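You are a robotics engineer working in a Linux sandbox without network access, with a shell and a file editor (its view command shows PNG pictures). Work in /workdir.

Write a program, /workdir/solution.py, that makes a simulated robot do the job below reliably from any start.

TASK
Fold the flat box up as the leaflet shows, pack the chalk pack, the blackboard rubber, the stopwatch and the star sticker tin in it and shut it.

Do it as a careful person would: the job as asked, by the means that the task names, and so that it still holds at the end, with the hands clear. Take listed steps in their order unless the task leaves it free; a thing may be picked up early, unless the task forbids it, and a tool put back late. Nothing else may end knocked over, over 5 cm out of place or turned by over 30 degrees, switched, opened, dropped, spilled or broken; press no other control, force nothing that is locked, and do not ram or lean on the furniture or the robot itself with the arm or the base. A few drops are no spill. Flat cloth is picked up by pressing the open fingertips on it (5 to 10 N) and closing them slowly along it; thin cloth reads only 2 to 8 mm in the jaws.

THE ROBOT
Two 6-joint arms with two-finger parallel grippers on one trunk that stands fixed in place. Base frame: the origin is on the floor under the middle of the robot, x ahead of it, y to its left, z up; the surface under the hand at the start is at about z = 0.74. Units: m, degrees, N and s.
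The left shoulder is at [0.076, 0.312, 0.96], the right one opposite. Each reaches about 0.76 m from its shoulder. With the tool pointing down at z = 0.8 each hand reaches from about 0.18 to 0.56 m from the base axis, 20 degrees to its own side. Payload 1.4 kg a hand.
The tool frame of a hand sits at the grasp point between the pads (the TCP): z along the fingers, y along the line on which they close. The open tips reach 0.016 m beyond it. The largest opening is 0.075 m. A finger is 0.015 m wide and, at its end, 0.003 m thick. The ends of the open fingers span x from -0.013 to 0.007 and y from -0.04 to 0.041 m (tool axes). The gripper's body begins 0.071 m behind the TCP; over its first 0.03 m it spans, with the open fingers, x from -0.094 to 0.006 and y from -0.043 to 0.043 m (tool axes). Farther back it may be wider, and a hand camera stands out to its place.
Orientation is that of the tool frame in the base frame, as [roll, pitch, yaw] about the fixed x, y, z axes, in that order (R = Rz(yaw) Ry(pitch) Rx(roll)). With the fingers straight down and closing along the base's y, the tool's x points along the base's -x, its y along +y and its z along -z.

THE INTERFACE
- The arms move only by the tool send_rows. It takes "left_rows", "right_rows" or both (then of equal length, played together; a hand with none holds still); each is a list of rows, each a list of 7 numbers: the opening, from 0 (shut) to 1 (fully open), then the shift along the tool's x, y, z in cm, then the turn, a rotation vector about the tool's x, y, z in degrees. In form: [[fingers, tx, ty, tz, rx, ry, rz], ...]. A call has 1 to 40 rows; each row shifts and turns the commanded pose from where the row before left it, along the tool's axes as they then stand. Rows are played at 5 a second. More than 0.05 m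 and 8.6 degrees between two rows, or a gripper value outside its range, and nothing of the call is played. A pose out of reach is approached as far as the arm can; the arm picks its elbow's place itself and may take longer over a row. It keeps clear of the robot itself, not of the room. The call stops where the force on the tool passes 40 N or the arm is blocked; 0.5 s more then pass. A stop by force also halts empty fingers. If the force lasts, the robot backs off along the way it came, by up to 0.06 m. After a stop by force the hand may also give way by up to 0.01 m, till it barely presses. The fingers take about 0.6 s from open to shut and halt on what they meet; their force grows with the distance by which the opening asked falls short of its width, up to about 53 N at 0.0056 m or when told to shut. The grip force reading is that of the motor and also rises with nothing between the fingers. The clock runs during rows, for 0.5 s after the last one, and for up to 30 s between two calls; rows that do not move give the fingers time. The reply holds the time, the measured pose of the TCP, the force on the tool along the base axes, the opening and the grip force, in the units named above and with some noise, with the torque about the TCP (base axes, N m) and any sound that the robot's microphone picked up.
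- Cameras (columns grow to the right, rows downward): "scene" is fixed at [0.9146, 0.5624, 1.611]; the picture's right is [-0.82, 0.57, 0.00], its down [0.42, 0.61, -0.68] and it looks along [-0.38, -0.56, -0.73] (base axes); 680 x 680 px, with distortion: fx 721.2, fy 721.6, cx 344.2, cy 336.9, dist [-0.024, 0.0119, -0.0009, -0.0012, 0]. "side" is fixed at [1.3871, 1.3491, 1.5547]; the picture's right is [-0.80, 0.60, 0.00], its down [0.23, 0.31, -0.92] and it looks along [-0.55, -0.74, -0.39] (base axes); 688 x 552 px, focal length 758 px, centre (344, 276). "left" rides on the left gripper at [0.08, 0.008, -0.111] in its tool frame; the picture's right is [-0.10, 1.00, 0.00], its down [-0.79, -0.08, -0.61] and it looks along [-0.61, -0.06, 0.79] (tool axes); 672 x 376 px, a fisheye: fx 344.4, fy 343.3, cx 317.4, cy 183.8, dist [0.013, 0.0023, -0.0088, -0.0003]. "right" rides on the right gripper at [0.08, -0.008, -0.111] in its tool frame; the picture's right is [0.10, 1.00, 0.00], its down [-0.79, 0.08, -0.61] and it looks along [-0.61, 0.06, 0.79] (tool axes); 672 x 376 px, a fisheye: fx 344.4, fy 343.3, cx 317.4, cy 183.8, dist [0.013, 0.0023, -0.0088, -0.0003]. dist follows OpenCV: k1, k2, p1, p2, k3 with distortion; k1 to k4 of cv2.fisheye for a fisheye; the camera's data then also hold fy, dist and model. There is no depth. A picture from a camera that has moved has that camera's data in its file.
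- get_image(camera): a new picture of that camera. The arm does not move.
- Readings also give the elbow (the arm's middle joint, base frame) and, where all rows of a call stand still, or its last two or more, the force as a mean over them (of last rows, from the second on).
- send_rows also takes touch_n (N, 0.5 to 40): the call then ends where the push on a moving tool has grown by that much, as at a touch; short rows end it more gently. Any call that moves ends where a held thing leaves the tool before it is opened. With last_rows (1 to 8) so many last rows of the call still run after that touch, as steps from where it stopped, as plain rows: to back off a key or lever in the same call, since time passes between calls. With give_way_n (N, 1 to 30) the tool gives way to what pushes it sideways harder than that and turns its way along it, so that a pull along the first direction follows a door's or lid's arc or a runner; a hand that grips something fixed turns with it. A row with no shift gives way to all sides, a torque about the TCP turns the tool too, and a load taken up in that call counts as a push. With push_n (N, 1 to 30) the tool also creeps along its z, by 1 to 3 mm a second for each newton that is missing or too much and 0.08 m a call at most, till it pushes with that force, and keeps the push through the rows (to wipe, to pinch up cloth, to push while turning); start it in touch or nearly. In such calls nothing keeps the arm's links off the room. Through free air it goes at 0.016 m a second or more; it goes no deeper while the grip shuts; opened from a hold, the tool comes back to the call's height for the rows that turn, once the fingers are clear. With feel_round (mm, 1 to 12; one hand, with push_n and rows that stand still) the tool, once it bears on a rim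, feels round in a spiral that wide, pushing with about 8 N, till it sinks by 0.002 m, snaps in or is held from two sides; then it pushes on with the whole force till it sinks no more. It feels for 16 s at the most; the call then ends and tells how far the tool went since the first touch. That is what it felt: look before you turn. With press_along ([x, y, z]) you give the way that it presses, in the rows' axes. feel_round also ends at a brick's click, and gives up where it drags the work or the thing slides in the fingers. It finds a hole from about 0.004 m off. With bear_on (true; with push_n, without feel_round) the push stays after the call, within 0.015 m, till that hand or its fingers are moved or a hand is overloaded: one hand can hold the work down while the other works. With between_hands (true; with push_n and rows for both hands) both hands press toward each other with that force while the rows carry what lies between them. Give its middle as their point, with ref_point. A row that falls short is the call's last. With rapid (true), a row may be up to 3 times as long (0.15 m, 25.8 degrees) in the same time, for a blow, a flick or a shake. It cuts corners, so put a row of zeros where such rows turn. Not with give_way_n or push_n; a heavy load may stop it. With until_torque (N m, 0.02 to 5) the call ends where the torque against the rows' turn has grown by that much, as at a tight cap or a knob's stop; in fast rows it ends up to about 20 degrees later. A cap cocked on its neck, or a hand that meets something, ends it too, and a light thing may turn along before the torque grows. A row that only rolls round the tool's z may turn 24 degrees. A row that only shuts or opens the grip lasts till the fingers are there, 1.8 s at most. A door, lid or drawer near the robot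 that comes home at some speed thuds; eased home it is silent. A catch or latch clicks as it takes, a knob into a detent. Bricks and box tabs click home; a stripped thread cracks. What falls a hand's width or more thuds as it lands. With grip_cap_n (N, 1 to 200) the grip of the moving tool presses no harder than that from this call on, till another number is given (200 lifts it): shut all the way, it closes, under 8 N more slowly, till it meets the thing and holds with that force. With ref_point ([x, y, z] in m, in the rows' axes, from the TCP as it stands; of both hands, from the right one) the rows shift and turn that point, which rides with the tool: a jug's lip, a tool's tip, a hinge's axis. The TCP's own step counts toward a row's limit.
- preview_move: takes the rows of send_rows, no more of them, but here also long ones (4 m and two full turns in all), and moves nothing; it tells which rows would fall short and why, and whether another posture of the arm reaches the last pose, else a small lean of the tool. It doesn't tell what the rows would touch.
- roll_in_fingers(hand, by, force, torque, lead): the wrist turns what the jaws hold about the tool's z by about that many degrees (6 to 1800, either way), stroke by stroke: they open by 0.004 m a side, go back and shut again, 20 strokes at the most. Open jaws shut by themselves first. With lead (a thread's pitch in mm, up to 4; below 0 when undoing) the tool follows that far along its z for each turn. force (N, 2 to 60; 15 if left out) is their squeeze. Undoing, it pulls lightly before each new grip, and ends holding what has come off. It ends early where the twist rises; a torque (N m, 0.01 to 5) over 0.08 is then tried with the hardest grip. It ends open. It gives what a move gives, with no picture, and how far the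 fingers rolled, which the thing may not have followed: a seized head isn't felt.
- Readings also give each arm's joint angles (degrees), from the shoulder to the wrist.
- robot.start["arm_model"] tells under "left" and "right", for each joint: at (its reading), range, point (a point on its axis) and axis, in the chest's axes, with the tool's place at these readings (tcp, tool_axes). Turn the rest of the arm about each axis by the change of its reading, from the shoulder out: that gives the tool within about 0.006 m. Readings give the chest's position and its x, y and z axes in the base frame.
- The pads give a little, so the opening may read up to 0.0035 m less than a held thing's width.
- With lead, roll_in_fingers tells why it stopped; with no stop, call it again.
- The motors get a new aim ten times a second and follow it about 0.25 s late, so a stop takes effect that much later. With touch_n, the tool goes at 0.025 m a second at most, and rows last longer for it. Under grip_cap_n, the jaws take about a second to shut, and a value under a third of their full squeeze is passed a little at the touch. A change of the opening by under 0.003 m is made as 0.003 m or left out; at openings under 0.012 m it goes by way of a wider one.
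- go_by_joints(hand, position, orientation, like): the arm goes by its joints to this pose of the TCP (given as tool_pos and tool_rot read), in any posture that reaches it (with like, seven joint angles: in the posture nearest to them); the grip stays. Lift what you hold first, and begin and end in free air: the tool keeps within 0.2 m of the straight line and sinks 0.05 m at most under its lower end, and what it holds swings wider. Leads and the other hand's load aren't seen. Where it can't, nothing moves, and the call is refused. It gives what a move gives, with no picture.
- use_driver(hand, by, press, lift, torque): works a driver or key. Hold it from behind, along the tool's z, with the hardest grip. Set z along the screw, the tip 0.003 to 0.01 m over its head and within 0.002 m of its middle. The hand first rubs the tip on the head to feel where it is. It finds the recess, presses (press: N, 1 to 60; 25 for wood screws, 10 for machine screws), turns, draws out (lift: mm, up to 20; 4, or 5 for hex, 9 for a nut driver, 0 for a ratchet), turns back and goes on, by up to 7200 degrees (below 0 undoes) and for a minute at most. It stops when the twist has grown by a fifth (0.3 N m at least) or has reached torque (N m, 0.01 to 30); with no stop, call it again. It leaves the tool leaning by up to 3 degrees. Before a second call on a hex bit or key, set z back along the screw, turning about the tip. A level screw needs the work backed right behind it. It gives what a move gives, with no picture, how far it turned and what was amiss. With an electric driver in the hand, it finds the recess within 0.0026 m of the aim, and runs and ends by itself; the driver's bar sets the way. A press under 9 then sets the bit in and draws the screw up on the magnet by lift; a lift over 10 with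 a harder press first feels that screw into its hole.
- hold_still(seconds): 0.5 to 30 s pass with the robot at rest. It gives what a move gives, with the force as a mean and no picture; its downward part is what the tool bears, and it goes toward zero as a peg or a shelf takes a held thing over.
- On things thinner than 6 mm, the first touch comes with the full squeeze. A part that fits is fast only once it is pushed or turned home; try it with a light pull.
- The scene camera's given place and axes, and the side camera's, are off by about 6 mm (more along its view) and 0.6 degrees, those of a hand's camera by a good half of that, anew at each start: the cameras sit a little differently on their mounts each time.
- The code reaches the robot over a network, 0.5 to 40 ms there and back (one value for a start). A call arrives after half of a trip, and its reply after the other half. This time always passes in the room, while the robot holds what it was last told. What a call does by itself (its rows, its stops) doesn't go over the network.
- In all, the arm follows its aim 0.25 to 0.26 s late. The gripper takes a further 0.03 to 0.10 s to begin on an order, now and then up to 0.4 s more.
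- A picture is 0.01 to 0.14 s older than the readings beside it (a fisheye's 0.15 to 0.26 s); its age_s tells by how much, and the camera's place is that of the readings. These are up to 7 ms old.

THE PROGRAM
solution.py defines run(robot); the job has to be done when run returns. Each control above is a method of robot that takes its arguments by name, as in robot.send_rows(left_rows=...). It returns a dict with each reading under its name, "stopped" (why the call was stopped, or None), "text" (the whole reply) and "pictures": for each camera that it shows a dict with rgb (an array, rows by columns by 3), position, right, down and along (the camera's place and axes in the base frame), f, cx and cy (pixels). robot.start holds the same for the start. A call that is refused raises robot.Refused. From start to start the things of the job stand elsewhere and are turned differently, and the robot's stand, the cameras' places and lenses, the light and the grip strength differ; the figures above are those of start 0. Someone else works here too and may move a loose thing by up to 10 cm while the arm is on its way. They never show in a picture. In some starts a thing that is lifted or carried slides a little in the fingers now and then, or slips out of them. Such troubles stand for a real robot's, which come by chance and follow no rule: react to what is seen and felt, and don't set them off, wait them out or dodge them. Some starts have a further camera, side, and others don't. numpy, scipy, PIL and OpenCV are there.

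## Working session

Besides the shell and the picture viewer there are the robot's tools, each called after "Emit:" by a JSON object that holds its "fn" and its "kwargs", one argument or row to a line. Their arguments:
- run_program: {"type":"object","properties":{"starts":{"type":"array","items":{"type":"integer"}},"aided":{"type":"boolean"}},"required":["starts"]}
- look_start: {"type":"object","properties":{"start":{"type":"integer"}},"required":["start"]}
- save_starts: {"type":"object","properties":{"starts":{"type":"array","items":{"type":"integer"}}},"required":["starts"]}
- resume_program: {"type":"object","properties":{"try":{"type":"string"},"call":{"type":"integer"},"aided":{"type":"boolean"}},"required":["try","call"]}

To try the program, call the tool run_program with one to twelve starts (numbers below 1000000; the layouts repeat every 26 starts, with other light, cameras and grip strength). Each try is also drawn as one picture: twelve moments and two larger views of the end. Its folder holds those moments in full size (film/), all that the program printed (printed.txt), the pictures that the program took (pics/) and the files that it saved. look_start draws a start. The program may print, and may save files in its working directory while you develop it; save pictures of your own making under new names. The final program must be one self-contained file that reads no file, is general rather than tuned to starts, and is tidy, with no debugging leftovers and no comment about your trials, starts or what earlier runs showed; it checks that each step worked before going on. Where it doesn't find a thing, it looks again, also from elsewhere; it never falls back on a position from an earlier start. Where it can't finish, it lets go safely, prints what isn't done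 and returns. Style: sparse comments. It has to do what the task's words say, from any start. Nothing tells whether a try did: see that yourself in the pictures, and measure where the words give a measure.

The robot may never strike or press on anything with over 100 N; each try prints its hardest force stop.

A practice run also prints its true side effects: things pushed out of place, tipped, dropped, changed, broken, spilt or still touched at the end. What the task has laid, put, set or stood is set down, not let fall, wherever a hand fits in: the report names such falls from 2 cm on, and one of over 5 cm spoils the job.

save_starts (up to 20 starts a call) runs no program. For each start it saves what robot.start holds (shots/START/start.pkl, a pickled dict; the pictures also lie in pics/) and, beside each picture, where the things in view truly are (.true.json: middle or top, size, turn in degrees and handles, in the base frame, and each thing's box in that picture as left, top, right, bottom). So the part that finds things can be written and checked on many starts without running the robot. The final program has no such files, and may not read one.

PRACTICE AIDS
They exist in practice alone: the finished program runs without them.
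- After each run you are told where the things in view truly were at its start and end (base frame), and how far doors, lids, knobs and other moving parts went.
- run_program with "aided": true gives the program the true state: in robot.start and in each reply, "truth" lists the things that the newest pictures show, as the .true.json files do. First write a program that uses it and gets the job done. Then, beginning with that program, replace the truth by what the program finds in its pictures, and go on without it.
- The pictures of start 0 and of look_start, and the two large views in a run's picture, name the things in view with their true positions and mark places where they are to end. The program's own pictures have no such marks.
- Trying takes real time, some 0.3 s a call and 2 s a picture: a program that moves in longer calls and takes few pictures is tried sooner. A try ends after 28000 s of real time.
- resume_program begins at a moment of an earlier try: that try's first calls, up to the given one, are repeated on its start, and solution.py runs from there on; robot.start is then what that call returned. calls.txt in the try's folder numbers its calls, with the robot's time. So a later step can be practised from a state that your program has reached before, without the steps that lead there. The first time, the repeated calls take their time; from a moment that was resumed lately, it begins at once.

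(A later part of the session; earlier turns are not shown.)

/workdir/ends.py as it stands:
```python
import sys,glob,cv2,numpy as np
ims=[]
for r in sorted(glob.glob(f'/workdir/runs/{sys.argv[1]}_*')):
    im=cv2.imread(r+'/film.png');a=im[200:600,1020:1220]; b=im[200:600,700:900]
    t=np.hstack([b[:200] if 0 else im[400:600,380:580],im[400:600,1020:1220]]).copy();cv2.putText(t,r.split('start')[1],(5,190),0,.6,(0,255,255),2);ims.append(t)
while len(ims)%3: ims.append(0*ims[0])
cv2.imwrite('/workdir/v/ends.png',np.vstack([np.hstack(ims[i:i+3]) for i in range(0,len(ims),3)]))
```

Emit:
{"fn": "run_program", "kwargs": {
  "starts": [164,170,171,172,173,175,176,179]
}}

```text
start 164: the program ran to its end; ended at 1445 s after 1019 calls; force stops 0; side effects: none; picture: runs/124_start164/film.png
truly, at the start (base frame, m): flat box middle [0.318, -0.169, 0.741], turned -133.0 degrees; chalk pack middle [0.497, 0.194, 0.754], turned 40.0 degrees; flat box inside top [0.32, -0.17, 0.743], turned -133.0 degrees; blackboard rubber middle [0.554, 0.121, 0.754], turned 33.0 degrees; stopwatch middle [0.587, 0.263, 0.753], turned 47.0 degrees; star sticker tin middle [0.643, 0.186, 0.753], turned 22.0 degrees; flat box front wall middle [0.236, -0.094, 0.741], turned to -0.0 degrees (shut 90.0, open 0.0); flat box wall top middle [0.216, -0.075, 0.741], turned to -0.0 degrees (shut 90.0, open 0.0); flat box inner wall middle [0.196, -0.056, 0.741], turned to -0.0 degrees (shut 90.0, open 0.0); flat box left front ear middle [0.321, 0.0, 0.741], turned to -0.0 degrees (shut 90.0, open 0.0); flat box left side middle [0.404, -0.076, 0.741], turned to 0.0 degrees (shut 90.0, open 0.0); flat box right front ear middle [0.15, -0.186, 0.741], turned to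 -0.0 degrees (shut 90.0, open 0.0); flat box right side middle [0.233, -0.262, 0.741], turned to 0.0 degrees (shut 90.0, open 0.0); desk things tray middle [0.567, 0.187, 0.746], turned 37.0 degrees; flat box back wall middle [0.4, -0.244, 0.741], turned to -0.0 degrees (shut 90.0, open 0.0); flat box left back ear middle [0.485, -0.151, 0.741], turned to 0.0 degrees (shut 90.0, open 0.0)
truly, at the end (base frame, m): flat box middle [0.337, -0.101, 0.741], turned -120.0 degrees; chalk pack middle [0.331, -0.051, 0.753], turned 61.0 degrees; flat box inside top [0.339, -0.102, 0.743], turned -120.0 degrees; blackboard rubber middle [0.39, -0.08, 0.753], turned -120.0 degrees; stopwatch middle [0.29, -0.127, 0.752], turned -17.0 degrees; star sticker tin middle [0.34, -0.16, 0.752], turned -54.0 degrees; flat box right back ear middle [0.373, -0.207, 0.766], turned to 90.0 degrees (shut 90.0, open 0.0); flat box right side middle [0.287, -0.189, 0.766], turned to 90.0 degrees (shut 90.0, open 0.0); flat box right lid wing middle [0.291, -0.187, 0.768], turned to 87.9 degrees (shut 90.0, open 0.0); flat box back wall middle [0.412, -0.144, 0.766], turned to 90.4 degrees (shut 90.0, open 0.0); flat box lid middle [0.341, -0.103, 0.787], turned to 92.0 degrees (shut 90.0, open 0.0); flat box right front ear middle [0.229, -0.122, 0.766], turned to 89.6 degrees (shut 90.0, open 0.0); desk things tray middle [0.567, 0.187, 0.746], turned 37.0 degrees; leaflet middle [0.711, -0.422, 0.873], turned -117.0 degrees; flat box wall top middle [0.265, -0.059, 0.791], turned to 85.7 degrees (shut 90.0, open 0.0); flat box lid flap middle [0.274, -0.065, 0.764], turned to 97.9 degrees (shut 90.0, open 0.0)
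truly, parts that move: flat box front wall turns from 90 (shut) to 0 (open) degrees: -0 at the start, -0.6 to 90.6 on the way, 89.4 at the end; flat box wall top turns from 90 (shut) to 0 (open) degrees: -0 at the start, -0.2 to 98.4 on the way, 85.7 at the end; flat box inner wall turns from 90 (shut) to 0 (open) degrees: -0 at the start, -0 to 100.7 on the way, 93.4 at the end; flat box left front ear turns from 90 (shut) to 0 (open) degrees: -0 at the start, -77.5 to 140.2 on the way, 89.6 at the end; flat box left side turns from 90 (shut) to 0 (open) degrees: 0 at the start, 0 to 160.5 on the way, 90 at the end; flat box right front ear turns from 90 (shut) to 0 (open) degrees: -0 at the start, -70.5 to 139.3 on the way, 89.6 at the end; flat box right side turns from 90 (shut) to 0 (open) degrees: 0 at the start, 0 to 158.3 on the way, 90 at the end; flat box back wall turns from 90 (shut) to 0 (open) degrees: -0 at the start, -2.2 to 90.5 on the way, 90.4 at the end
The box is folded, packed and shut.

start 170: the program ran to its end; ended at 1483 s after 1068 calls; force stops 0; side effects: none; picture: runs/124_start170/film.png
truly, at the start (base frame, m): flat box middle [0.364, -0.112, 0.741], turned -132.0 degrees; chalk pack middle [0.488, 0.113, 0.754], turned 51.0 degrees; flat box inside top [0.366, -0.113, 0.743], turned -132.0 degrees; blackboard rubber middle [0.558, 0.052, 0.754], turned 44.0 degrees; stopwatch middle [0.563, 0.197, 0.753], turned 58.0 degrees; star sticker tin middle [0.633, 0.132, 0.753], turned 33.0 degrees; flat box left front ear middle [0.365, 0.057, 0.741], turned to -0.0 degrees (shut 90.0, open 0.0); flat box front wall middle [0.282, -0.038, 0.741], turned to -0.0 degrees (shut 90.0, open 0.0); flat box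 wall top middle [0.261, -0.019, 0.741], turned to -0.0 degrees (shut 90.0, open 0.0); flat box inner wall middle [0.241, -0.001, 0.741], turned to -0.0 degrees (shut 90.0, open 0.0); flat box right front ear middle [0.196, -0.131, 0.741], turned to -0.0 degrees (shut 90.0, open 0.0); flat box right side middle [0.28, -0.206, 0.741], turned to 0.0 degrees (shut 90.0, open 0.0); desk things tray middle [0.558, 0.119, 0.746], turned 48.0 degrees; flat box left side middle [0.449, -0.018, 0.741], turned to 0.0 degrees (shut 90.0, open 0.0); flat box back wall middle [0.447, -0.187, 0.741], turned to -0.0 degrees (shut 90.0, open 0.0); flat box right back ear middle [0.362, -0.28, 0.741], turned to 0.0 degrees (shut 90.0, open 0.0)
truly, at the end (base frame, m): flat box middle [0.347, -0.101, 0.741], turned -118.0 degrees; chalk pack middle [0.34, -0.053, 0.753], turned -118.0 degrees; flat box inside top [0.348, -0.102, 0.743], turned -118.0 degrees; blackboard rubber middle [0.398, -0.081, 0.753], turned -118.0 degrees; stopwatch middle [0.292, -0.13, 0.752], turned 67.0 degrees; star sticker tin middle [0.357, -0.161, 0.752], turned -77.0 degrees; flat box right back ear middle [0.385, -0.205, 0.766], turned to 90.2 degrees (shut 90.0, open 0.0); flat box right lid wing middle [0.303, -0.188, 0.773], turned to 87.9 degrees (shut 90.0, open 0.0); flat box right side middle [0.298, -0.19, 0.766], turned to 90.1 degrees (shut 90.0, open 0.0); flat box back wall middle [0.423, -0.142, 0.766], turned to 88.0 degrees (shut 90.0, open 0.0); flat box lid middle [0.352, -0.104, 0.792], turned to 91.2 degrees (shut 90.0, open 0.0); flat box right front ear middle [0.239, -0.125, 0.766], turned to 89.6 degrees (shut 90.0, open 0.0); flat box wall top middle [0.273, -0.061, 0.791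], turned to 83.9 degrees (shut 90.0, open 0.0); flat box lid flap middle [0.283, -0.066, 0.773], turned to 97.4 degrees (shut 90.0, open 0.0); flat box inner wall middle [0.276, -0.063, 0.767], turned to 95.2 degrees (shut 90.0, open 0.0); flat box left back ear middle [0.455, -0.075, 0.766], turned to 90.2 degrees (shut 90.0, open 0.0)
truly, parts that move: flat box left front ear turns from 90 (shut) to 0 (open) degrees: -0 at the start, -77.2 to 139.5 on the way, 89.6 at the end; flat box front wall turns from 90 (shut) to 0 (open) degrees: -0 at the start, -2.1 to 90.7 on the way, 89.4 at the end; flat box wall top turns from 90 (shut) to 0 (open) degrees: -0 at the start, -0.1 to 98.6 on the way, 83.9 at the end; flat box inner wall turns from 90 (shut) to 0 (open) degrees: -0 at the start, -0 to 99.9 on the way, 95.2 at the end; flat box right front ear turns from 90 (shut) to 0 (open) degrees: -0 at the start, -34.2 to 139.2 on the way, 89.6 at the end; flat box right side turns from 90 (shut) to 0 (open) degrees: 0 at the start, 0 to 148.1 on the way, 90.1 at the end; flat box left side turns from 90 (shut) to 0 (open) degrees: 0 at the start, 0 to 160.4 on the way, 90.3 at the end; flat box back wall turns from 90 (shut) to 0 (open) degrees: -0 at the start, -2.1 to 90.5 on the way, 88 at the end
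The box is folded, packed and shut.

start 171: the program ran to its end; ended at 1548 s after 1138 calls; force stops 0; side effects: none; picture: runs/124_start171/film.png
truly, at the start (base frame, m): flat box middle [0.372, -0.145, 0.741], turned -139.0 degrees; chalk pack middle [0.554, 0.128, 0.754], turned -7.0 degrees; flat box inside top [0.373, -0.146, 0.743], turned -139.0 degrees; blackboard rubber middle [0.54, 0.036, 0.754], turned -14.0 degrees; stopwatch middle [0.666, 0.109, 0.753], turned 0.0 degrees; star sticker tin middle [0.648, 0.016, 0.753], turned -25.0 degrees; flat box left front ear middle [0.394, 0.023, 0.741], turned to -0.0 degrees (shut 90.0, open 0.0); flat box right side middle [0.276, -0.227, 0.741], turned to 0.0 degrees (shut 90.0, open 0.0); flat box front wall middle [0.299, -0.061, 0.741], turned to -0.0 degrees (shut 90.0, open 0.0); flat box right front ear middle [0.203, -0.142, 0.741], turned to -0.0 degrees (shut 90.0, open 0.0); flat box wall top middle [0.281, -0.039, 0.741], turned to -0.0 degrees (shut 90.0, open 0.0); flat box inner wall middle [0.263, -0.019, 0.741], turned to -0.0 degrees (shut 90.0, open 0.0); flat box back wall middle [0.444, -0.229, 0.741], turned to -0.0 degrees (shut 90.0, open 0.0); flat box right back ear middle [0.348, -0.311, 0.741], turned to 0.0 degrees (shut 90.0, open 0.0); flat box left side middle [0.467, -0.063, 0.741], turned to 0.0 degrees (shut 90.0, open 0.0); desk things tray middle [0.597, 0.072, 0.746], turned -10.0 degrees
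truly, at the end (base frame, m): flat box middle [0.353, -0.099, 0.741], turned -115.0 degrees; chalk pack middle [0.341, -0.054, 0.753], turned -115.0 degrees; flat box inside top [0.355, -0.099, 0.743], turned -115.0 degrees; blackboard rubber middle [0.396, -0.081, 0.753], turned -115.0 degrees; stopwatch middle [0.309, -0.134, 0.752], turned -10.0 degrees; star sticker tin middle [0.365, -0.164, 0.752], turned -55.0 degrees; flat box right back ear middle [0.397, -0.201, 0.766], turned to 90.0 degrees (shut 90.0, open 0.0); flat box right side middle [0.31, -0.19, 0.766], turned to 89.9 degrees (shut 90.0, open 0.0); flat box right lid wing middle [0.313, -0.188, 0.768], turned to 87.9 degrees (shut 90.0, open 0.0); leaflet middle [0.65, -0.492, 0.873], turned -140.0 degrees; flat box back wall middle [0.431, -0.135, 0.766], turned to 90.4 degrees (shut 90.0, open 0.0); flat box lid middle [0.357, -0.101, 0.787], turned to 92.0 degrees (shut 90.0, open 0.0); flat box right front ear middle [0.247, -0.129, 0.766], turned to 89.6 degrees (shut 90.0, open 0.0); flat box wall top middle [0.277, -0.063, 0.791], turned to 82.4 degrees (shut 90.0, open 0.0); flat box lid flap middle [0.287, -0.067, 0.764], turned to 96.8 degrees (shut 90.0, open 0.0); flat box inner wall middle [0.281, -0.065, 0.767], turned to 96.7 degrees (shut 90.0, open 0.0)
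truly, parts that move: flat box left front ear turns from 90 (shut) to 0 (open) degrees: -0 at the start, -76.8 to 140.5 on the way, 89.6 at the end; flat box right side turns from 90 (shut) to 0 (open) degrees: 0 at the start, 0 to 146.8 on the way, 89.9 at the end; flat box front wall turns from 90 (shut) to 0 (open) degrees: -0 at the start, -2.2 to 90.6 on the way, 89.5 at the end; flat box right front ear turns from 90 (shut) to 0 (open) degrees: -0 at the start, -28.3 to 140.8 on the way, 89.6 at the end; flat box wall top turns from 90 (shut) to 0 (open) degrees: -0 at the start, -0.1 to 98.4 on the way, 82.4 at the end; flat box inner wall turns from 90 (shut) to 0 (open) degrees: -0 at the start, -0 to 100.9 on the way, 96.7 at the end; flat box back wall turns from 90 (shut) to 0 (open) degrees: -0 at the start, -0 to 90.5 on the way, 90.4 at the end; flat box right back ear turns from 90 (shut) to 0 (open) degrees: 0 at the start, -28.2 to 150.9 on the way, 90 at the end
The box is folded, packed and shut.

start 172: the program ran to its end; ended at 1571 s after 1136 calls; force stops 0; side effects: none; picture: runs/124_start172/film.png
truly, at the start (base frame, m): flat box middle [0.405, -0.113, 0.741], turned -146.0 degrees; chalk pack middle [0.544, 0.218, 0.754], turned 2.0 degrees; flat box inside top [0.406, -0.114, 0.743], turned -146.0 degrees; blackboard rubber middle [0.545, 0.125, 0.754], turned -5.0 degrees; stopwatch middle [0.658, 0.217, 0.753], turned 9.0 degrees; star sticker tin middle [0.655, 0.122, 0.753], turned -16.0 degrees; flat box right side middle [0.301, -0.183, 0.741], turned to 0.0 degrees (shut 90.0, open 0.0); flat box right front ear middle [0.238, -0.09, 0.741], turned to -0.0 degrees (shut 90.0, open 0.0);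 flat box front wall middle [0.343, -0.02, 0.741], turned to -0.0 degrees (shut 90.0, open 0.0); flat box wall top middle [0.327, 0.003, 0.741], turned to -0.0 degrees (shut 90.0, open 0.0); flat box inner wall middle [0.312, 0.025, 0.741], turned to -0.0 degrees (shut 90.0, open 0.0); flat box right back ear middle [0.363, -0.275, 0.741], turned to 0.0 degrees (shut 90.0, open 0.0); flat box back wall middle [0.468, -0.205, 0.741], turned to -0.0 degrees (shut 90.0, open 0.0); flat box left side middle [0.51, -0.042, 0.741], turned to 0.0 degrees (shut 90.0, open 0.0); flat box left front ear middle [0.447, 0.051, 0.741], turned to -0.0 degrees (shut 90.0, open 0.0); flat box right lid wing middle [0.433, -0.36, 0.741], turned to 0.0 degrees (shut 90.0, open 0.0)
truly, at the end (base frame, m): flat box middle [0.349, -0.096, 0.741], turned -118.0 degrees; chalk pack middle [0.342, -0.046, 0.753], turned -116.0 degrees; flat box inside top [0.35, -0.096, 0.743], turned -118.0 degrees; blackboard rubber middle [0.399, -0.073, 0.753], turned -117.0 degrees; stopwatch middle [0.302, -0.127, 0.752], turned -11.0 degrees; star sticker tin middle [0.357, -0.157, 0.752], turned -71.0 degrees; flat box right back ear middle [0.388, -0.2, 0.766], turned to 90.0 degrees (shut 90.0, open 0.0); flat box right side middle [0.301, -0.185, 0.766], turned to 90.2 degrees (shut 90.0, open 0.0); flat box right lid wing middle [0.305, -0.183, 0.768], turned to 87.9 degrees (shut 90.0, open 0.0); leaflet middle [0.659, -0.495, 0.873], turned -142.0 degrees; flat box back wall middle [0.425, -0.136, 0.766], turned to 90.3 degrees (shut 90.0, open 0.0); flat box lid middle [0.353, -0.098, 0.787], turned to 92.1 degrees (shut 90.0, open 0.0); flat box right front ear middle [0.241, -0.121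, 0.766], turned to 89.6 degrees (shut 90.0, open 0.0); flat box wall top middle [0.275, -0.057, 0.791], turned to 80.5 degrees (shut 90.0, open 0.0); desk things tray middle [0.594, 0.167, 0.746], turned -1.0 degrees; flat box lid flap middle [0.284, -0.061, 0.764], turned to 97.4 degrees (shut 90.0, open 0.0)
truly, parts that move: flat box right side turns from 90 (shut) to 0 (open) degrees: 0 at the start, 0 to 149.6 on the way, 90.2 at the end; flat box right front ear turns from 90 (shut) to 0 (open) degrees: -0 at the start, -40.4 to 139.9 on the way, 89.6 at the end; flat box front wall turns from 90 (shut) to 0 (open) degrees: -0 at the start, -2.4 to 90.6 on the way, 89.5 at the end; flat box wall top turns from 90 (shut) to 0 (open) degrees: -0 at the start, -0.1 to 98.5 on the way, 80.5 at the end; flat box inner wall turns from 90 (shut) to 0 (open) degrees: -0 at the start, -0 to 110.3 on the way, 98.5 at the end; flat box right back ear turns from 90 (shut) to 0 (open) degrees: 0 at the start, -40.3 to 151.6 on the way, 90 at the end; flat box back wall turns from 90 (shut) to 0 (open) degrees: -0 at the start, -4.6 to 90.5 on the way, 90.3 at the end; flat box left side turns from 90 (shut) to 0 (open) degrees: 0 at the start, 0 to 160.1 on the way, 90.1 at the end
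The box is folded, packed and shut.

start 173: the program ran to its end; ended at 1510 s after 1097 calls; force stops 0; side effects: none; picture: runs/124_start173/film.png
truly, at the start (base frame, m): flat box middle [0.364, -0.149, 0.741], turned -119.0 degrees; chalk pack middle [0.55, 0.078, 0.754], turned 56.0 degrees; flat box inside top [0.365, -0.15, 0.743], turned -119.0 degrees; blackboard rubber middle [0.626, 0.024, 0.754], turned 49.0 degrees; stopwatch middle [0.617, 0.17, 0.753], turned 63.0 degrees; star sticker tin middle [0.692, 0.112, 0.753], turned 38.0 degrees; flat box front wall middle [0.267, -0.095, 0.741], turned to -0.0 degrees (shut 90.0, open 0.0); flat box wall top middle [0.242, -0.081, 0.741], turned to -0.0 degrees (shut 90.0, open 0.0); flat box inner wall middle [0.218, -0.068, 0.741], turned to -0.0 degrees (shut 90.0, open 0.0); flat box left front ear middle [0.327, 0.016, 0.741], turned to -0.0 degrees (shut 90.0, open 0.0); flat box right front ear middle [0.204, -0.204, 0.741], turned to -0.0 degrees (shut 90.0, open 0.0); flat box right side middle [0.303, -0.259, 0.741], turned to 0.0 degrees (shut 90.0, open 0.0); flat box left side middle [0.425, -0.039, 0.741], turned to 0.0 degrees (shut 90.0, open 0.0); flat box back wall middle [0.461, -0.203, 0.741], turned to -0.0 degrees (shut 90.0, open 0.0); flat box right back ear middle [0.4, -0.313, 0.741], turned to 0.0 degrees (shut 90.0, open 0.0); flat box left back ear middle [0.522, -0.092, 0.741], turned to 0.0 degrees (shut 90.0, open 0.0)
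truly, at the end (base frame, m): flat box middle [0.346, -0.096, 0.741], turned -119.0 degrees; chalk pack middle [0.341, -0.046, 0.753], turned -119.0 degrees; flat box inside top [0.347, -0.097, 0.743], turned -119.0 degrees; blackboard rubber middle [0.394, -0.083, 0.753], turned -118.0 degrees; stopwatch middle [0.298, -0.123, 0.752], turned -37.0 degrees; star sticker tin middle [0.351, -0.156, 0.752], turned -54.0 degrees; flat box right back ear middle [0.383, -0.201, 0.766], turned to 90.0 degrees (shut 90.0, open 0.0); flat box right side middle [0.297, -0.185, 0.766], turned to 89.8 degrees (shut 90.0, open 0.0); flat box right lid wing middle [0.301, -0.183, 0.768], turned to 87.9 degrees (shut 90.0, open 0.0); flat box back wall middle [0.421, -0.137, 0.766], turned to 90.4 degrees (shut 90.0, open 0.0); flat box lid middle [0.35, -0.098, 0.787], turned to 92.1 degrees (shut 90.0, open 0.0); flat box right front ear middle [0.238, -0.119, 0.766], turned to 89.6 degrees (shut 90.0, open 0.0); leaflet middle [0.709, -0.537, 0.873], turned -136.0 degrees; flat box wall top middle [0.272, -0.056, 0.791], turned to 83.7 degrees (shut 90.0, open 0.0); flat box lid flap middle [0.281, -0.061, 0.764], turned to 97.4 degrees (shut 90.0, open 0.0); flat box left back ear middle [0.454, -0.071, 0.766], turned to 90.0 degrees (shut 90.0, open 0.0)
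truly, parts that move: flat box front wall turns from 90 (shut) to 0 (open) degrees: -0 at the start, -2.5 to 90.6 on the way, 89.4 at the end; flat box wall top turns from 90 (shut) to 0 (open) degrees: -0 at the start, -0.1 to 98.4 on the way, 83.7 at the end; flat box inner wall turns from 90 (shut) to 0 (open) degrees: -0 at the start, -0 to 99.7 on the way, 95.4 at the end; flat box left front ear turns from 90 (shut) to 0 (open) degrees: -0 at the start, -76.3 to 140.4 on the way, 89.6 at the end; flat box right front ear turns from 90 (shut) to 0 (open) degrees: -0 at the start, -35.8 to 139.7 on the way, 89.6 at the end; flat box right side turns from 90 (shut) to 0 (open) degrees: 0 at the start, 0 to 148.4 on the way, 89.8 at the end; flat box left side turns from 90 (shut) to 0 (open) degrees: 0 at the start, 0 to 160.1 on the way, 90.1 at the end; flat box back wall turns from 90 (shut) to 0 (open) degrees: -0 at the start, -0 to 90.5 on the way, 90.4 at the end
The box is folded, packed and shut.

start 175: the program ran to its end; ended at 1506 s after 1048 calls; force stops 0; side effects: none; picture: runs/124_start175/film.png
truly, at the start (base frame, m): flat box middle [0.45, -0.059, 0.741], turned -134.0 degrees; chalk pack middle [0.662, 0.129, 0.754], turned 138.0 degrees; flat box inside top [0.451, -0.061, 0.743], turned -134.0 degrees; blackboard rubber middle [0.727, 0.195, 0.754], turned 131.0 degrees; stopwatch middle [0.582, 0.209, 0.753], turned 145.0 degrees; star sticker tin middle [0.651, 0.274, 0.753], turned 120.0 degrees; flat box right front ear middle [0.281, -0.073, 0.741], turned to -0.0 degrees (shut 90.0, open 0.0); flat box right side middle [0.362, -0.151, 0.741], turned to 0.0 degrees (shut 90.0, open 0.0); flat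 box front wall middle [0.369, 0.018, 0.741], turned to -0.0 degrees (shut 90.0, open 0.0); flat box wall top middle [0.349, 0.037, 0.741], turned to -0.0 degrees (shut 90.0, open 0.0); flat box inner wall middle [0.329, 0.056, 0.741], turned to -0.0 degrees (shut 90.0, open 0.0); flat box right back ear middle [0.442, -0.227, 0.741], turned to 0.0 degrees (shut 90.0, open 0.0); flat box back wall middle [0.53, -0.136, 0.741], turned to -0.0 degrees (shut 90.0, open 0.0); flat box left front ear middle [0.455, 0.109, 0.741], turned to -0.0 degrees (shut 90.0, open 0.0); flat box left side middle [0.537, 0.032, 0.741], turned to 0.0 degrees (shut 90.0, open 0.0); flat box right lid wing middle [0.529, -0.296, 0.741], turned to 0.0 degrees (shut 90.0, open 0.0)
truly, at the end (base frame, m): flat box middle [0.339, -0.102, 0.741], turned -121.0 degrees; chalk pack middle [0.336, -0.049, 0.753], turned 60.0 degrees; flat box inside top [0.34, -0.103, 0.743], turned -121.0 degrees; blackboard rubber middle [0.388, -0.088, 0.753], turned 60.0 degrees; stopwatch middle [0.293, -0.124, 0.752], turned -29.0 degrees; star sticker tin middle [0.341, -0.158, 0.752], turned 25.0 degrees; flat box right back ear middle [0.372, -0.208, 0.766], turned to 90.5 degrees (shut 90.0, open 0.0); flat box right side middle [0.286, -0.189, 0.766], turned to 90.0 degrees (shut 90.0, open 0.0); flat box right lid wing middle [0.29, -0.187, 0.768], turned to 87.9 degrees (shut 90.0, open 0.0); flat box back wall middle [0.413, -0.147, 0.766], turned to 90.4 degrees (shut 90.0, open 0.0); flat box lid middle [0.343, -0.104, 0.787], turned to 92.0 degrees (shut 90.0, open 0.0); flat box right front ear middle [0.23, -0.121, 0.766], turned to 89.6 degrees (shut 90.0, open 0.0); flat box wall top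 middle [0.267, -0.059, 0.791], turned to 80.0 degrees (shut 90.0, open 0.0); flat box left back ear middle [0.448, -0.082, 0.766], turned to 90.1 degrees (shut 90.0, open 0.0); flat box lid flap middle [0.276, -0.064, 0.764], turned to 97.2 degrees (shut 90.0, open 0.0); flat box inner wall middle [0.27, -0.061, 0.768], turned to 99.0 degrees (shut 90.0, open 0.0)
truly, parts that move: flat box right front ear turns from 90 (shut) to 0 (open) degrees: -0 at the start, -64 to 139.8 on the way, 89.6 at the end; flat box right side turns from 90 (shut) to 0 (open) degrees: 0 at the start, 0 to 156.2 on the way, 90 at the end; flat box front wall turns from 90 (shut) to 0 (open) degrees: -0 at the start, -0.7 to 90.6 on the way, 89.5 at the end; flat box wall top turns from 90 (shut) to 0 (open) degrees: -0 at the start, -0.1 to 98.4 on the way, 80 at the end; flat box inner wall turns from 90 (shut) to 0 (open) degrees: -0 at the start, -0 to 110.8 on the way, 99 at the end; flat box right back ear turns from 90 (shut) to 0 (open) degrees: 0 at the start, -63.9 to 152.9 on the way, 90.5 at the end; flat box back wall turns from 90 (shut) to 0 (open) degrees: -0 at the start, -0.1 to 90.5 on the way, 90.4 at the end; flat box left front ear turns from 90 (shut) to 0 (open) degrees: -0 at the start, -76.1 to 139.6 on the way, 89.6 at the end
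The box is folded, packed and shut.

start 176: the program ran to its end; ended at 1579 s after 1163 calls; force stops 0; side effects: none; picture: runs/124_start176/film.png
truly, at the start (base frame, m): flat box middle [0.368, -0.204, 0.741], turned -157.0 degrees; chalk pack middle [0.61, -0.086, 0.754], turned 104.0 degrees; flat box inside top [0.368, -0.206, 0.743], turned -157.0 degrees; blackboard rubber middle [0.701, -0.066, 0.754], turned 97.0 degrees; stopwatch middle [0.587, 0.025, 0.753], turned 111.0 degrees; star sticker tin middle [0.68, 0.042, 0.753], turned 86.0 degrees; flat box right side middle [0.251, -0.252, 0.741], turned to 0.0 degrees (shut 90.0, open 0.0); flat box front wall middle [0.325, -0.101, 0.741], turned to -0.0 degrees (shut 90.0, open 0.0); flat box back wall middle [0.41, -0.307, 0.741], turned to -0.0 degrees (shut 90.0, open 0.0); flat box wall top middle [0.314, -0.076, 0.741], turned to -0.0 degrees (shut 90.0, open 0.0); flat box right front ear middle [0.208, -0.148, 0.741], turned to -0.0 degrees (shut 90.0, open 0.0); flat box right back ear middle [0.294, -0.355, 0.741], turned to 0.0 degrees (shut 90.0, open 0.0); flat box left side middle [0.484, -0.156, 0.741], turned to 0.0 degrees (shut 90.0, open 0.0); flat box inner wall middle [0.304, -0.05, 0.741], turned to -0.0 degrees (shut 90.0, open 0.0); flat box left front ear middle [0.441, -0.052, 0.741], turned to -0.0 degrees (shut 90.0, open 0.0); flat box left back ear middle [0.526, -0.258, 0.741], turned to 0.0 degrees (shut 90.0, open 0.0)
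truly, at the end (base frame, m): flat box middle [0.339, -0.103, 0.741], turned -119.0 degrees; chalk pack middle [0.329, -0.062, 0.753], turned 61.0 degrees; flat box inside top [0.34, -0.104, 0.743], turned -119.0 degrees; blackboard rubber middle [0.387, -0.09, 0.753], turned 60.0 degrees; stopwatch middle [0.29, -0.131, 0.752], turned 51.0 degrees; star sticker tin middle [0.346, -0.162, 0.752], turned 42.0 degrees; flat box right back ear middle [0.375, -0.208, 0.766], turned to 90.0 degrees (shut 90.0, open 0.0); flat box right side middle [0.289, -0.191, 0.766], turned to 90.3 degrees (shut 90.0, open 0.0); flat box right lid wing middle [0.293, -0.189, 0.768], turned to 87.9 degrees (shut 90.0, open 0.0); flat box back wall middle [0.414, -0.145, 0.766], turned to 90.2 degrees (shut 90.0, open 0.0); flat box lid middle [0.343, -0.105, 0.787], turned to 92.1 degrees (shut 90.0, open 0.0); flat box right front ear middle [0.231, -0.125, 0.766], turned to 89.6 degrees (shut 90.0, open 0.0); flat box wall top middle [0.266, -0.062, 0.791], turned to 81.4 degrees (shut 90.0, open 0.0); flat box lid flap middle [0.275, -0.067, 0.764], turned to 97.9 degrees (shut 90.0, open 0.0); flat box inner wall middle [0.269, -0.064, 0.767], turned to 97.6 degrees (shut 90.0, open 0.0); flat box left back ear middle [0.448, -0.079, 0.766], turned to 90.0 degrees (shut 90.0, open 0.0)
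truly, parts that move: flat box right side turns from 90 (shut) to 0 (open) degrees: 0 at the start, 0 to 150.2 on the way, 90.3 at the end; flat box front wall turns from 90 (shut) to 0 (open) degrees: -0 at the start, -3.1 to 90.6 on the way, 89.5 at the end; flat box back wall turns from 90 (shut) to 0 (open) degrees: -0 at the start, -5.8 to 90.5 on the way, 90.2 at the end; flat box wall top turns from 90 (shut) to 0 (open) degrees: -0 at the start, -0.1 to 98.5 on the way, 81.4 at the end; flat box right front ear turns from 90 (shut) to 0 (open) degrees: -0 at the start, -42.7 to 139 on the way, 89.6 at the end; flat box right back ear turns from 90 (shut) to 0 (open) degrees: 0 at the start, -42.6 to 152.7 on the way, 90 at the end; flat box left side turns from 90 (shut) to 0 (open) degrees: 0 at the start, 0 to 160.3 on the way, 90.2 at the end; flat box inner wall turns from 90 (shut) to 0 (open) degrees: -0 at the start, -0 to 110.4 on the way, 97.6 at the end
The box is folded, packed and shut.

start 179: the program ran to its end; ended at 1531 s after 1107 calls; force stops 0; side effects: none; picture: runs/124_start179/film.png
truly, at the start (base frame, m): flat box middle [0.4, -0.201, 0.741], turned -106.0 degrees; chalk pack middle [0.541, 0.167, 0.754], turned 39.0 degrees; flat box inside top [0.401, -0.202, 0.743], turned -106.0 degrees; blackboard rubber middle [0.597, 0.093, 0.754], turned 32.0 degrees; stopwatch middle [0.632, 0.235, 0.753], turned 46.0 degrees; star sticker tin middle [0.687, 0.157, 0.753], turned 21.0 degrees; flat box left front ear middle [0.326, -0.049, 0.741], turned to -0.0 degrees (shut 90.0, open 0.0); flat box front wall middle [0.293, -0.171, 0.741], turned to -0.0 degrees (shut 90.0, open 0.0); flat box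 wall top middle [0.266, -0.163, 0.741], turned to -0.0 degrees (shut 90.0, open 0.0); flat box inner wall middle [0.24, -0.156, 0.741], turned to -0.0 degrees (shut 90.0, open 0.0); flat box left side middle [0.434, -0.08, 0.741], turned to 0.0 degrees (shut 90.0, open 0.0); flat box right front ear middle [0.257, -0.292, 0.741], turned to -0.0 degrees (shut 90.0, open 0.0); flat box left back ear middle [0.541, -0.111, 0.741], turned to 0.0 degrees (shut 90.0, open 0.0); flat box right side middle [0.365, -0.323, 0.741], turned to 0.0 degrees (shut 90.0, open 0.0); flat box back wall middle [0.507, -0.232, 0.741], turned to -0.0 degrees (shut 90.0, open 0.0); flat box right back ear middle [0.472, -0.353, 0.741], turned to 0.0 degrees (shut 90.0, open 0.0)
truly, at the end (base frame, m): flat box middle [0.349, -0.1, 0.741], turned -118.0 degrees; chalk pack middle [0.34, -0.054, 0.753], turned -117.0 degrees; flat box inside top [0.35, -0.101, 0.743], turned -118.0 degrees; blackboard rubber middle [0.4, -0.082, 0.753], turned -117.0 degrees; stopwatch middle [0.305, -0.135, 0.752], turned -112.0 degrees; star sticker tin middle [0.354, -0.163, 0.752], turned -52.0 degrees; flat box right back ear middle [0.388, -0.205, 0.766], turned to 90.0 degrees (shut 90.0, open 0.0); flat box right side middle [0.302, -0.191, 0.766], turned to 89.8 degrees (shut 90.0, open 0.0); flat box right lid wing middle [0.305, -0.188, 0.768], turned to 87.9 degrees (shut 90.0, open 0.0); flat box back wall middle [0.425, -0.14, 0.766], turned to 90.4 degrees (shut 90.0, open 0.0); flat box lid middle [0.353, -0.103, 0.787], turned to 92.1 degrees (shut 90.0, open 0.0); flat box right front ear middle [0.241, -0.126, 0.766], turned to 89.6 degrees (shut 90.0, open 0.0); flat box wall top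 middle [0.275, -0.062, 0.791], turned to 82.8 degrees (shut 90.0, open 0.0); flat box lid flap middle [0.284, -0.067, 0.764], turned to 97.6 degrees (shut 90.0, open 0.0); flat box inner wall middle [0.278, -0.064, 0.767], turned to 96.3 degrees (shut 90.0, open 0.0); flat box front wall middle [0.272, -0.06, 0.766], turned to 89.5 degrees (shut 90.0, open 0.0)
truly, parts that move: flat box left front ear turns from 90 (shut) to 0 (open) degrees: -0 at the start, -77.3 to 139.5 on the way, 89.6 at the end; flat box front wall turns from 90 (shut) to 0 (open) degrees: -0 at the start, -1.9 to 90.6 on the way, 89.5 at the end; flat box wall top turns from 90 (shut) to 0 (open) degrees: -0 at the start, -0.2 to 98.6 on the way, 82.8 at the end; flat box inner wall turns from 90 (shut) to 0 (open) degrees: -0 at the start, -0 to 110.2 on the way, 96.3 at the end; flat box left side turns from 90 (shut) to 0 (open) degrees: 0 at the start, 0 to 160.4 on the way, 90.3 at the end; flat box right front ear turns from 90 (shut) to 0 (open) degrees: -0 at the start, -35.4 to 140.1 on the way, 89.6 at the end; flat box left back ear turns from 90 (shut) to 0 (open) degrees: 0 at the start, -77.2 to 152.8 on the way, 90.3 at the end; flat box right side turns from 90 (shut) to 0 (open) degrees: 0 at the start, 0 to 148.4 on the way, 89.8 at the end
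The box is folded, packed and shut.
```

```bash
cd /workdir && python ends.py 124 && cp v/ends.png v/b.png && python ends.py 123 && grep -n -i "slot\|stopwatch" pack.py | head -30; echo; grep -n "#" solution.py | cut -c1-170; grep -n "open(\|pickle\|truth\|print(" solution.py; cmp solution.py bak/fin7/solution.py && echo same; tail -25 solution.py
```

```text
40:    'stopwatch': Thing((50, 50, 18), shows_white, is_round=True, patch=(0.92, 18)),
44:SLOTS = dict(zip(ITEMS, [(55, 35), (54, -27), (-37, 36), (-37, -28)]))
52:    """The stopwatch's hand points at its crown, which the fingers have to spare."""
115:                yaw = crown_of(thing, view) if name == 'stopwatch' else thing.yaw
139:    def slot(self, name):
140:        return ITEMS[name].at(self.box.point((*SLOTS[name], 3)), self.box.yaw)
144:        return grasps(arm, self.slot(name), twists, 7, [Grown(thing, -0.008) for thing in [self.box, *self.packed.values()]])
147:        twists = range(-40, 41, 20) if name == 'stopwatch' else range(0, 180, 20) if ITEMS[name].is_round else [0]
152:        """The best way to take the item to its slot: its room, the arm, the grip and the put."""
331:                self.packed[name] = self.slot(name)

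54:# ---------------------------------------------------------------- arm model
59:STRAIGHTEST = np.radians(31)  # a straighter elbow makes the arm unsteady and its force reading wild
170:        self.busy, self.load = False, np.zeros((0, 3))  # the load's outline in the tool's axes
171:        self.wall = -0.49  # how far to the right the arm may go; more once the table is seen to go on there
172:        self.errors = np.zeros(18)  # joint offsets, the camera's shift and turn, the joints' sag per N m
326:# ---------------------------------------------------------------- the box
351:PANELS = _panels()  # parent, way out from the crease, the crease's distance, extent in the flat blank (mm)
410:# ---------------------------------------------------------------- room to move
565:# ---------------------------------------------------------------- seeing the box
606:PITCH = 0.5  # mm between the samples of a profile across an edge
886:    # What the flap hides counts less than its own edges, and its crease shows at any angle.
937:# ---------------------------------------------------------------- calibration
1025:# ---------------------------------------------------------------- the table and what stands on it
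1130:# ---------------------------------------------------------------- choosing moves
1184:# ---------------------------------------------------------------- looking
1198:        self.hazards = []  # where a box that is lost from sight may be
1312:        for tolerance in (0.007, 0.014, 0.02):  # an arm in the scene camera's way shifts the estimate a little
1412:# ---------------------------------------------------------------- handling the box
1420:SET = 0.59  # share of its sharpest fold that a crease keeps after half a minute
1673:# ---------------------------------------------------------------- sides, ears and front wall
1841:        bent = 2 * box.angles['inner']  # left over from a try that has sprung back
1867:            if bent > 75:  # then it takes the outer finger to stand it up
1965:# ---------------------------------------------------------------- back wall and lid
1970:POISED, BENT, NEARLY_SHUT, ON_WALL = 116, 130, 157, 166  # angles of the lid from the table
1971:PINCH_TIME = 1  # leaves the tuck just far enough over square to pass the front wall
2011:    seated = False  # the fingertip has felt the lid go all the way down
2127:        self.goes['pinch'] += 0.0045 < arm.width < 0.013  # two layers of card
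2256:# ---------------------------------------------------------------- the things to pack
2523:        # A hand that is higher than it reads has also seen the item too near: feel for the floor and correct both.
2619:# ---------------------------------------------------------------- the job
2629:        except Exception as reason:  # whatever it is, the hands have to let go
2630:            print(f'Stuck at: {reason}. Not done: {", ".join(list(stages)[i:])}.')
2633:        print('The box is folded, packed and shut.')
2636:        print('Not done: putting the tray back.')
same
            self.free_hands()
            if self.tray_home:
                self.shift_tray(self.tray_back)
        with suppress(Again, self.bot.robot.Refused):
            self.go({arm: parking(arm)[0] for arm in self.arms})


# ---------------------------------------------------------------- the job


def run(robot):
    job = Packer(robot)
    stages = {'finding the flat box': job.prepare, 'folding its walls': job.walls, 'folding its lid': job.lid_flaps,
              'packing it': job.pack, 'shutting it': job.close}
    for i, stage in enumerate(stages.values()):
        try:
            stage()
        except Exception as reason:  # whatever it is, the hands have to let go
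            print(f'Stuck at: {reason}. Not done: {", ".join(list(stages)[i:])}.')
            break
    else:
        print('The box is folded, packed and shut.')
    job.withdraw()
    if job.tray_home:
        print('Not done: putting the tray back.')
```

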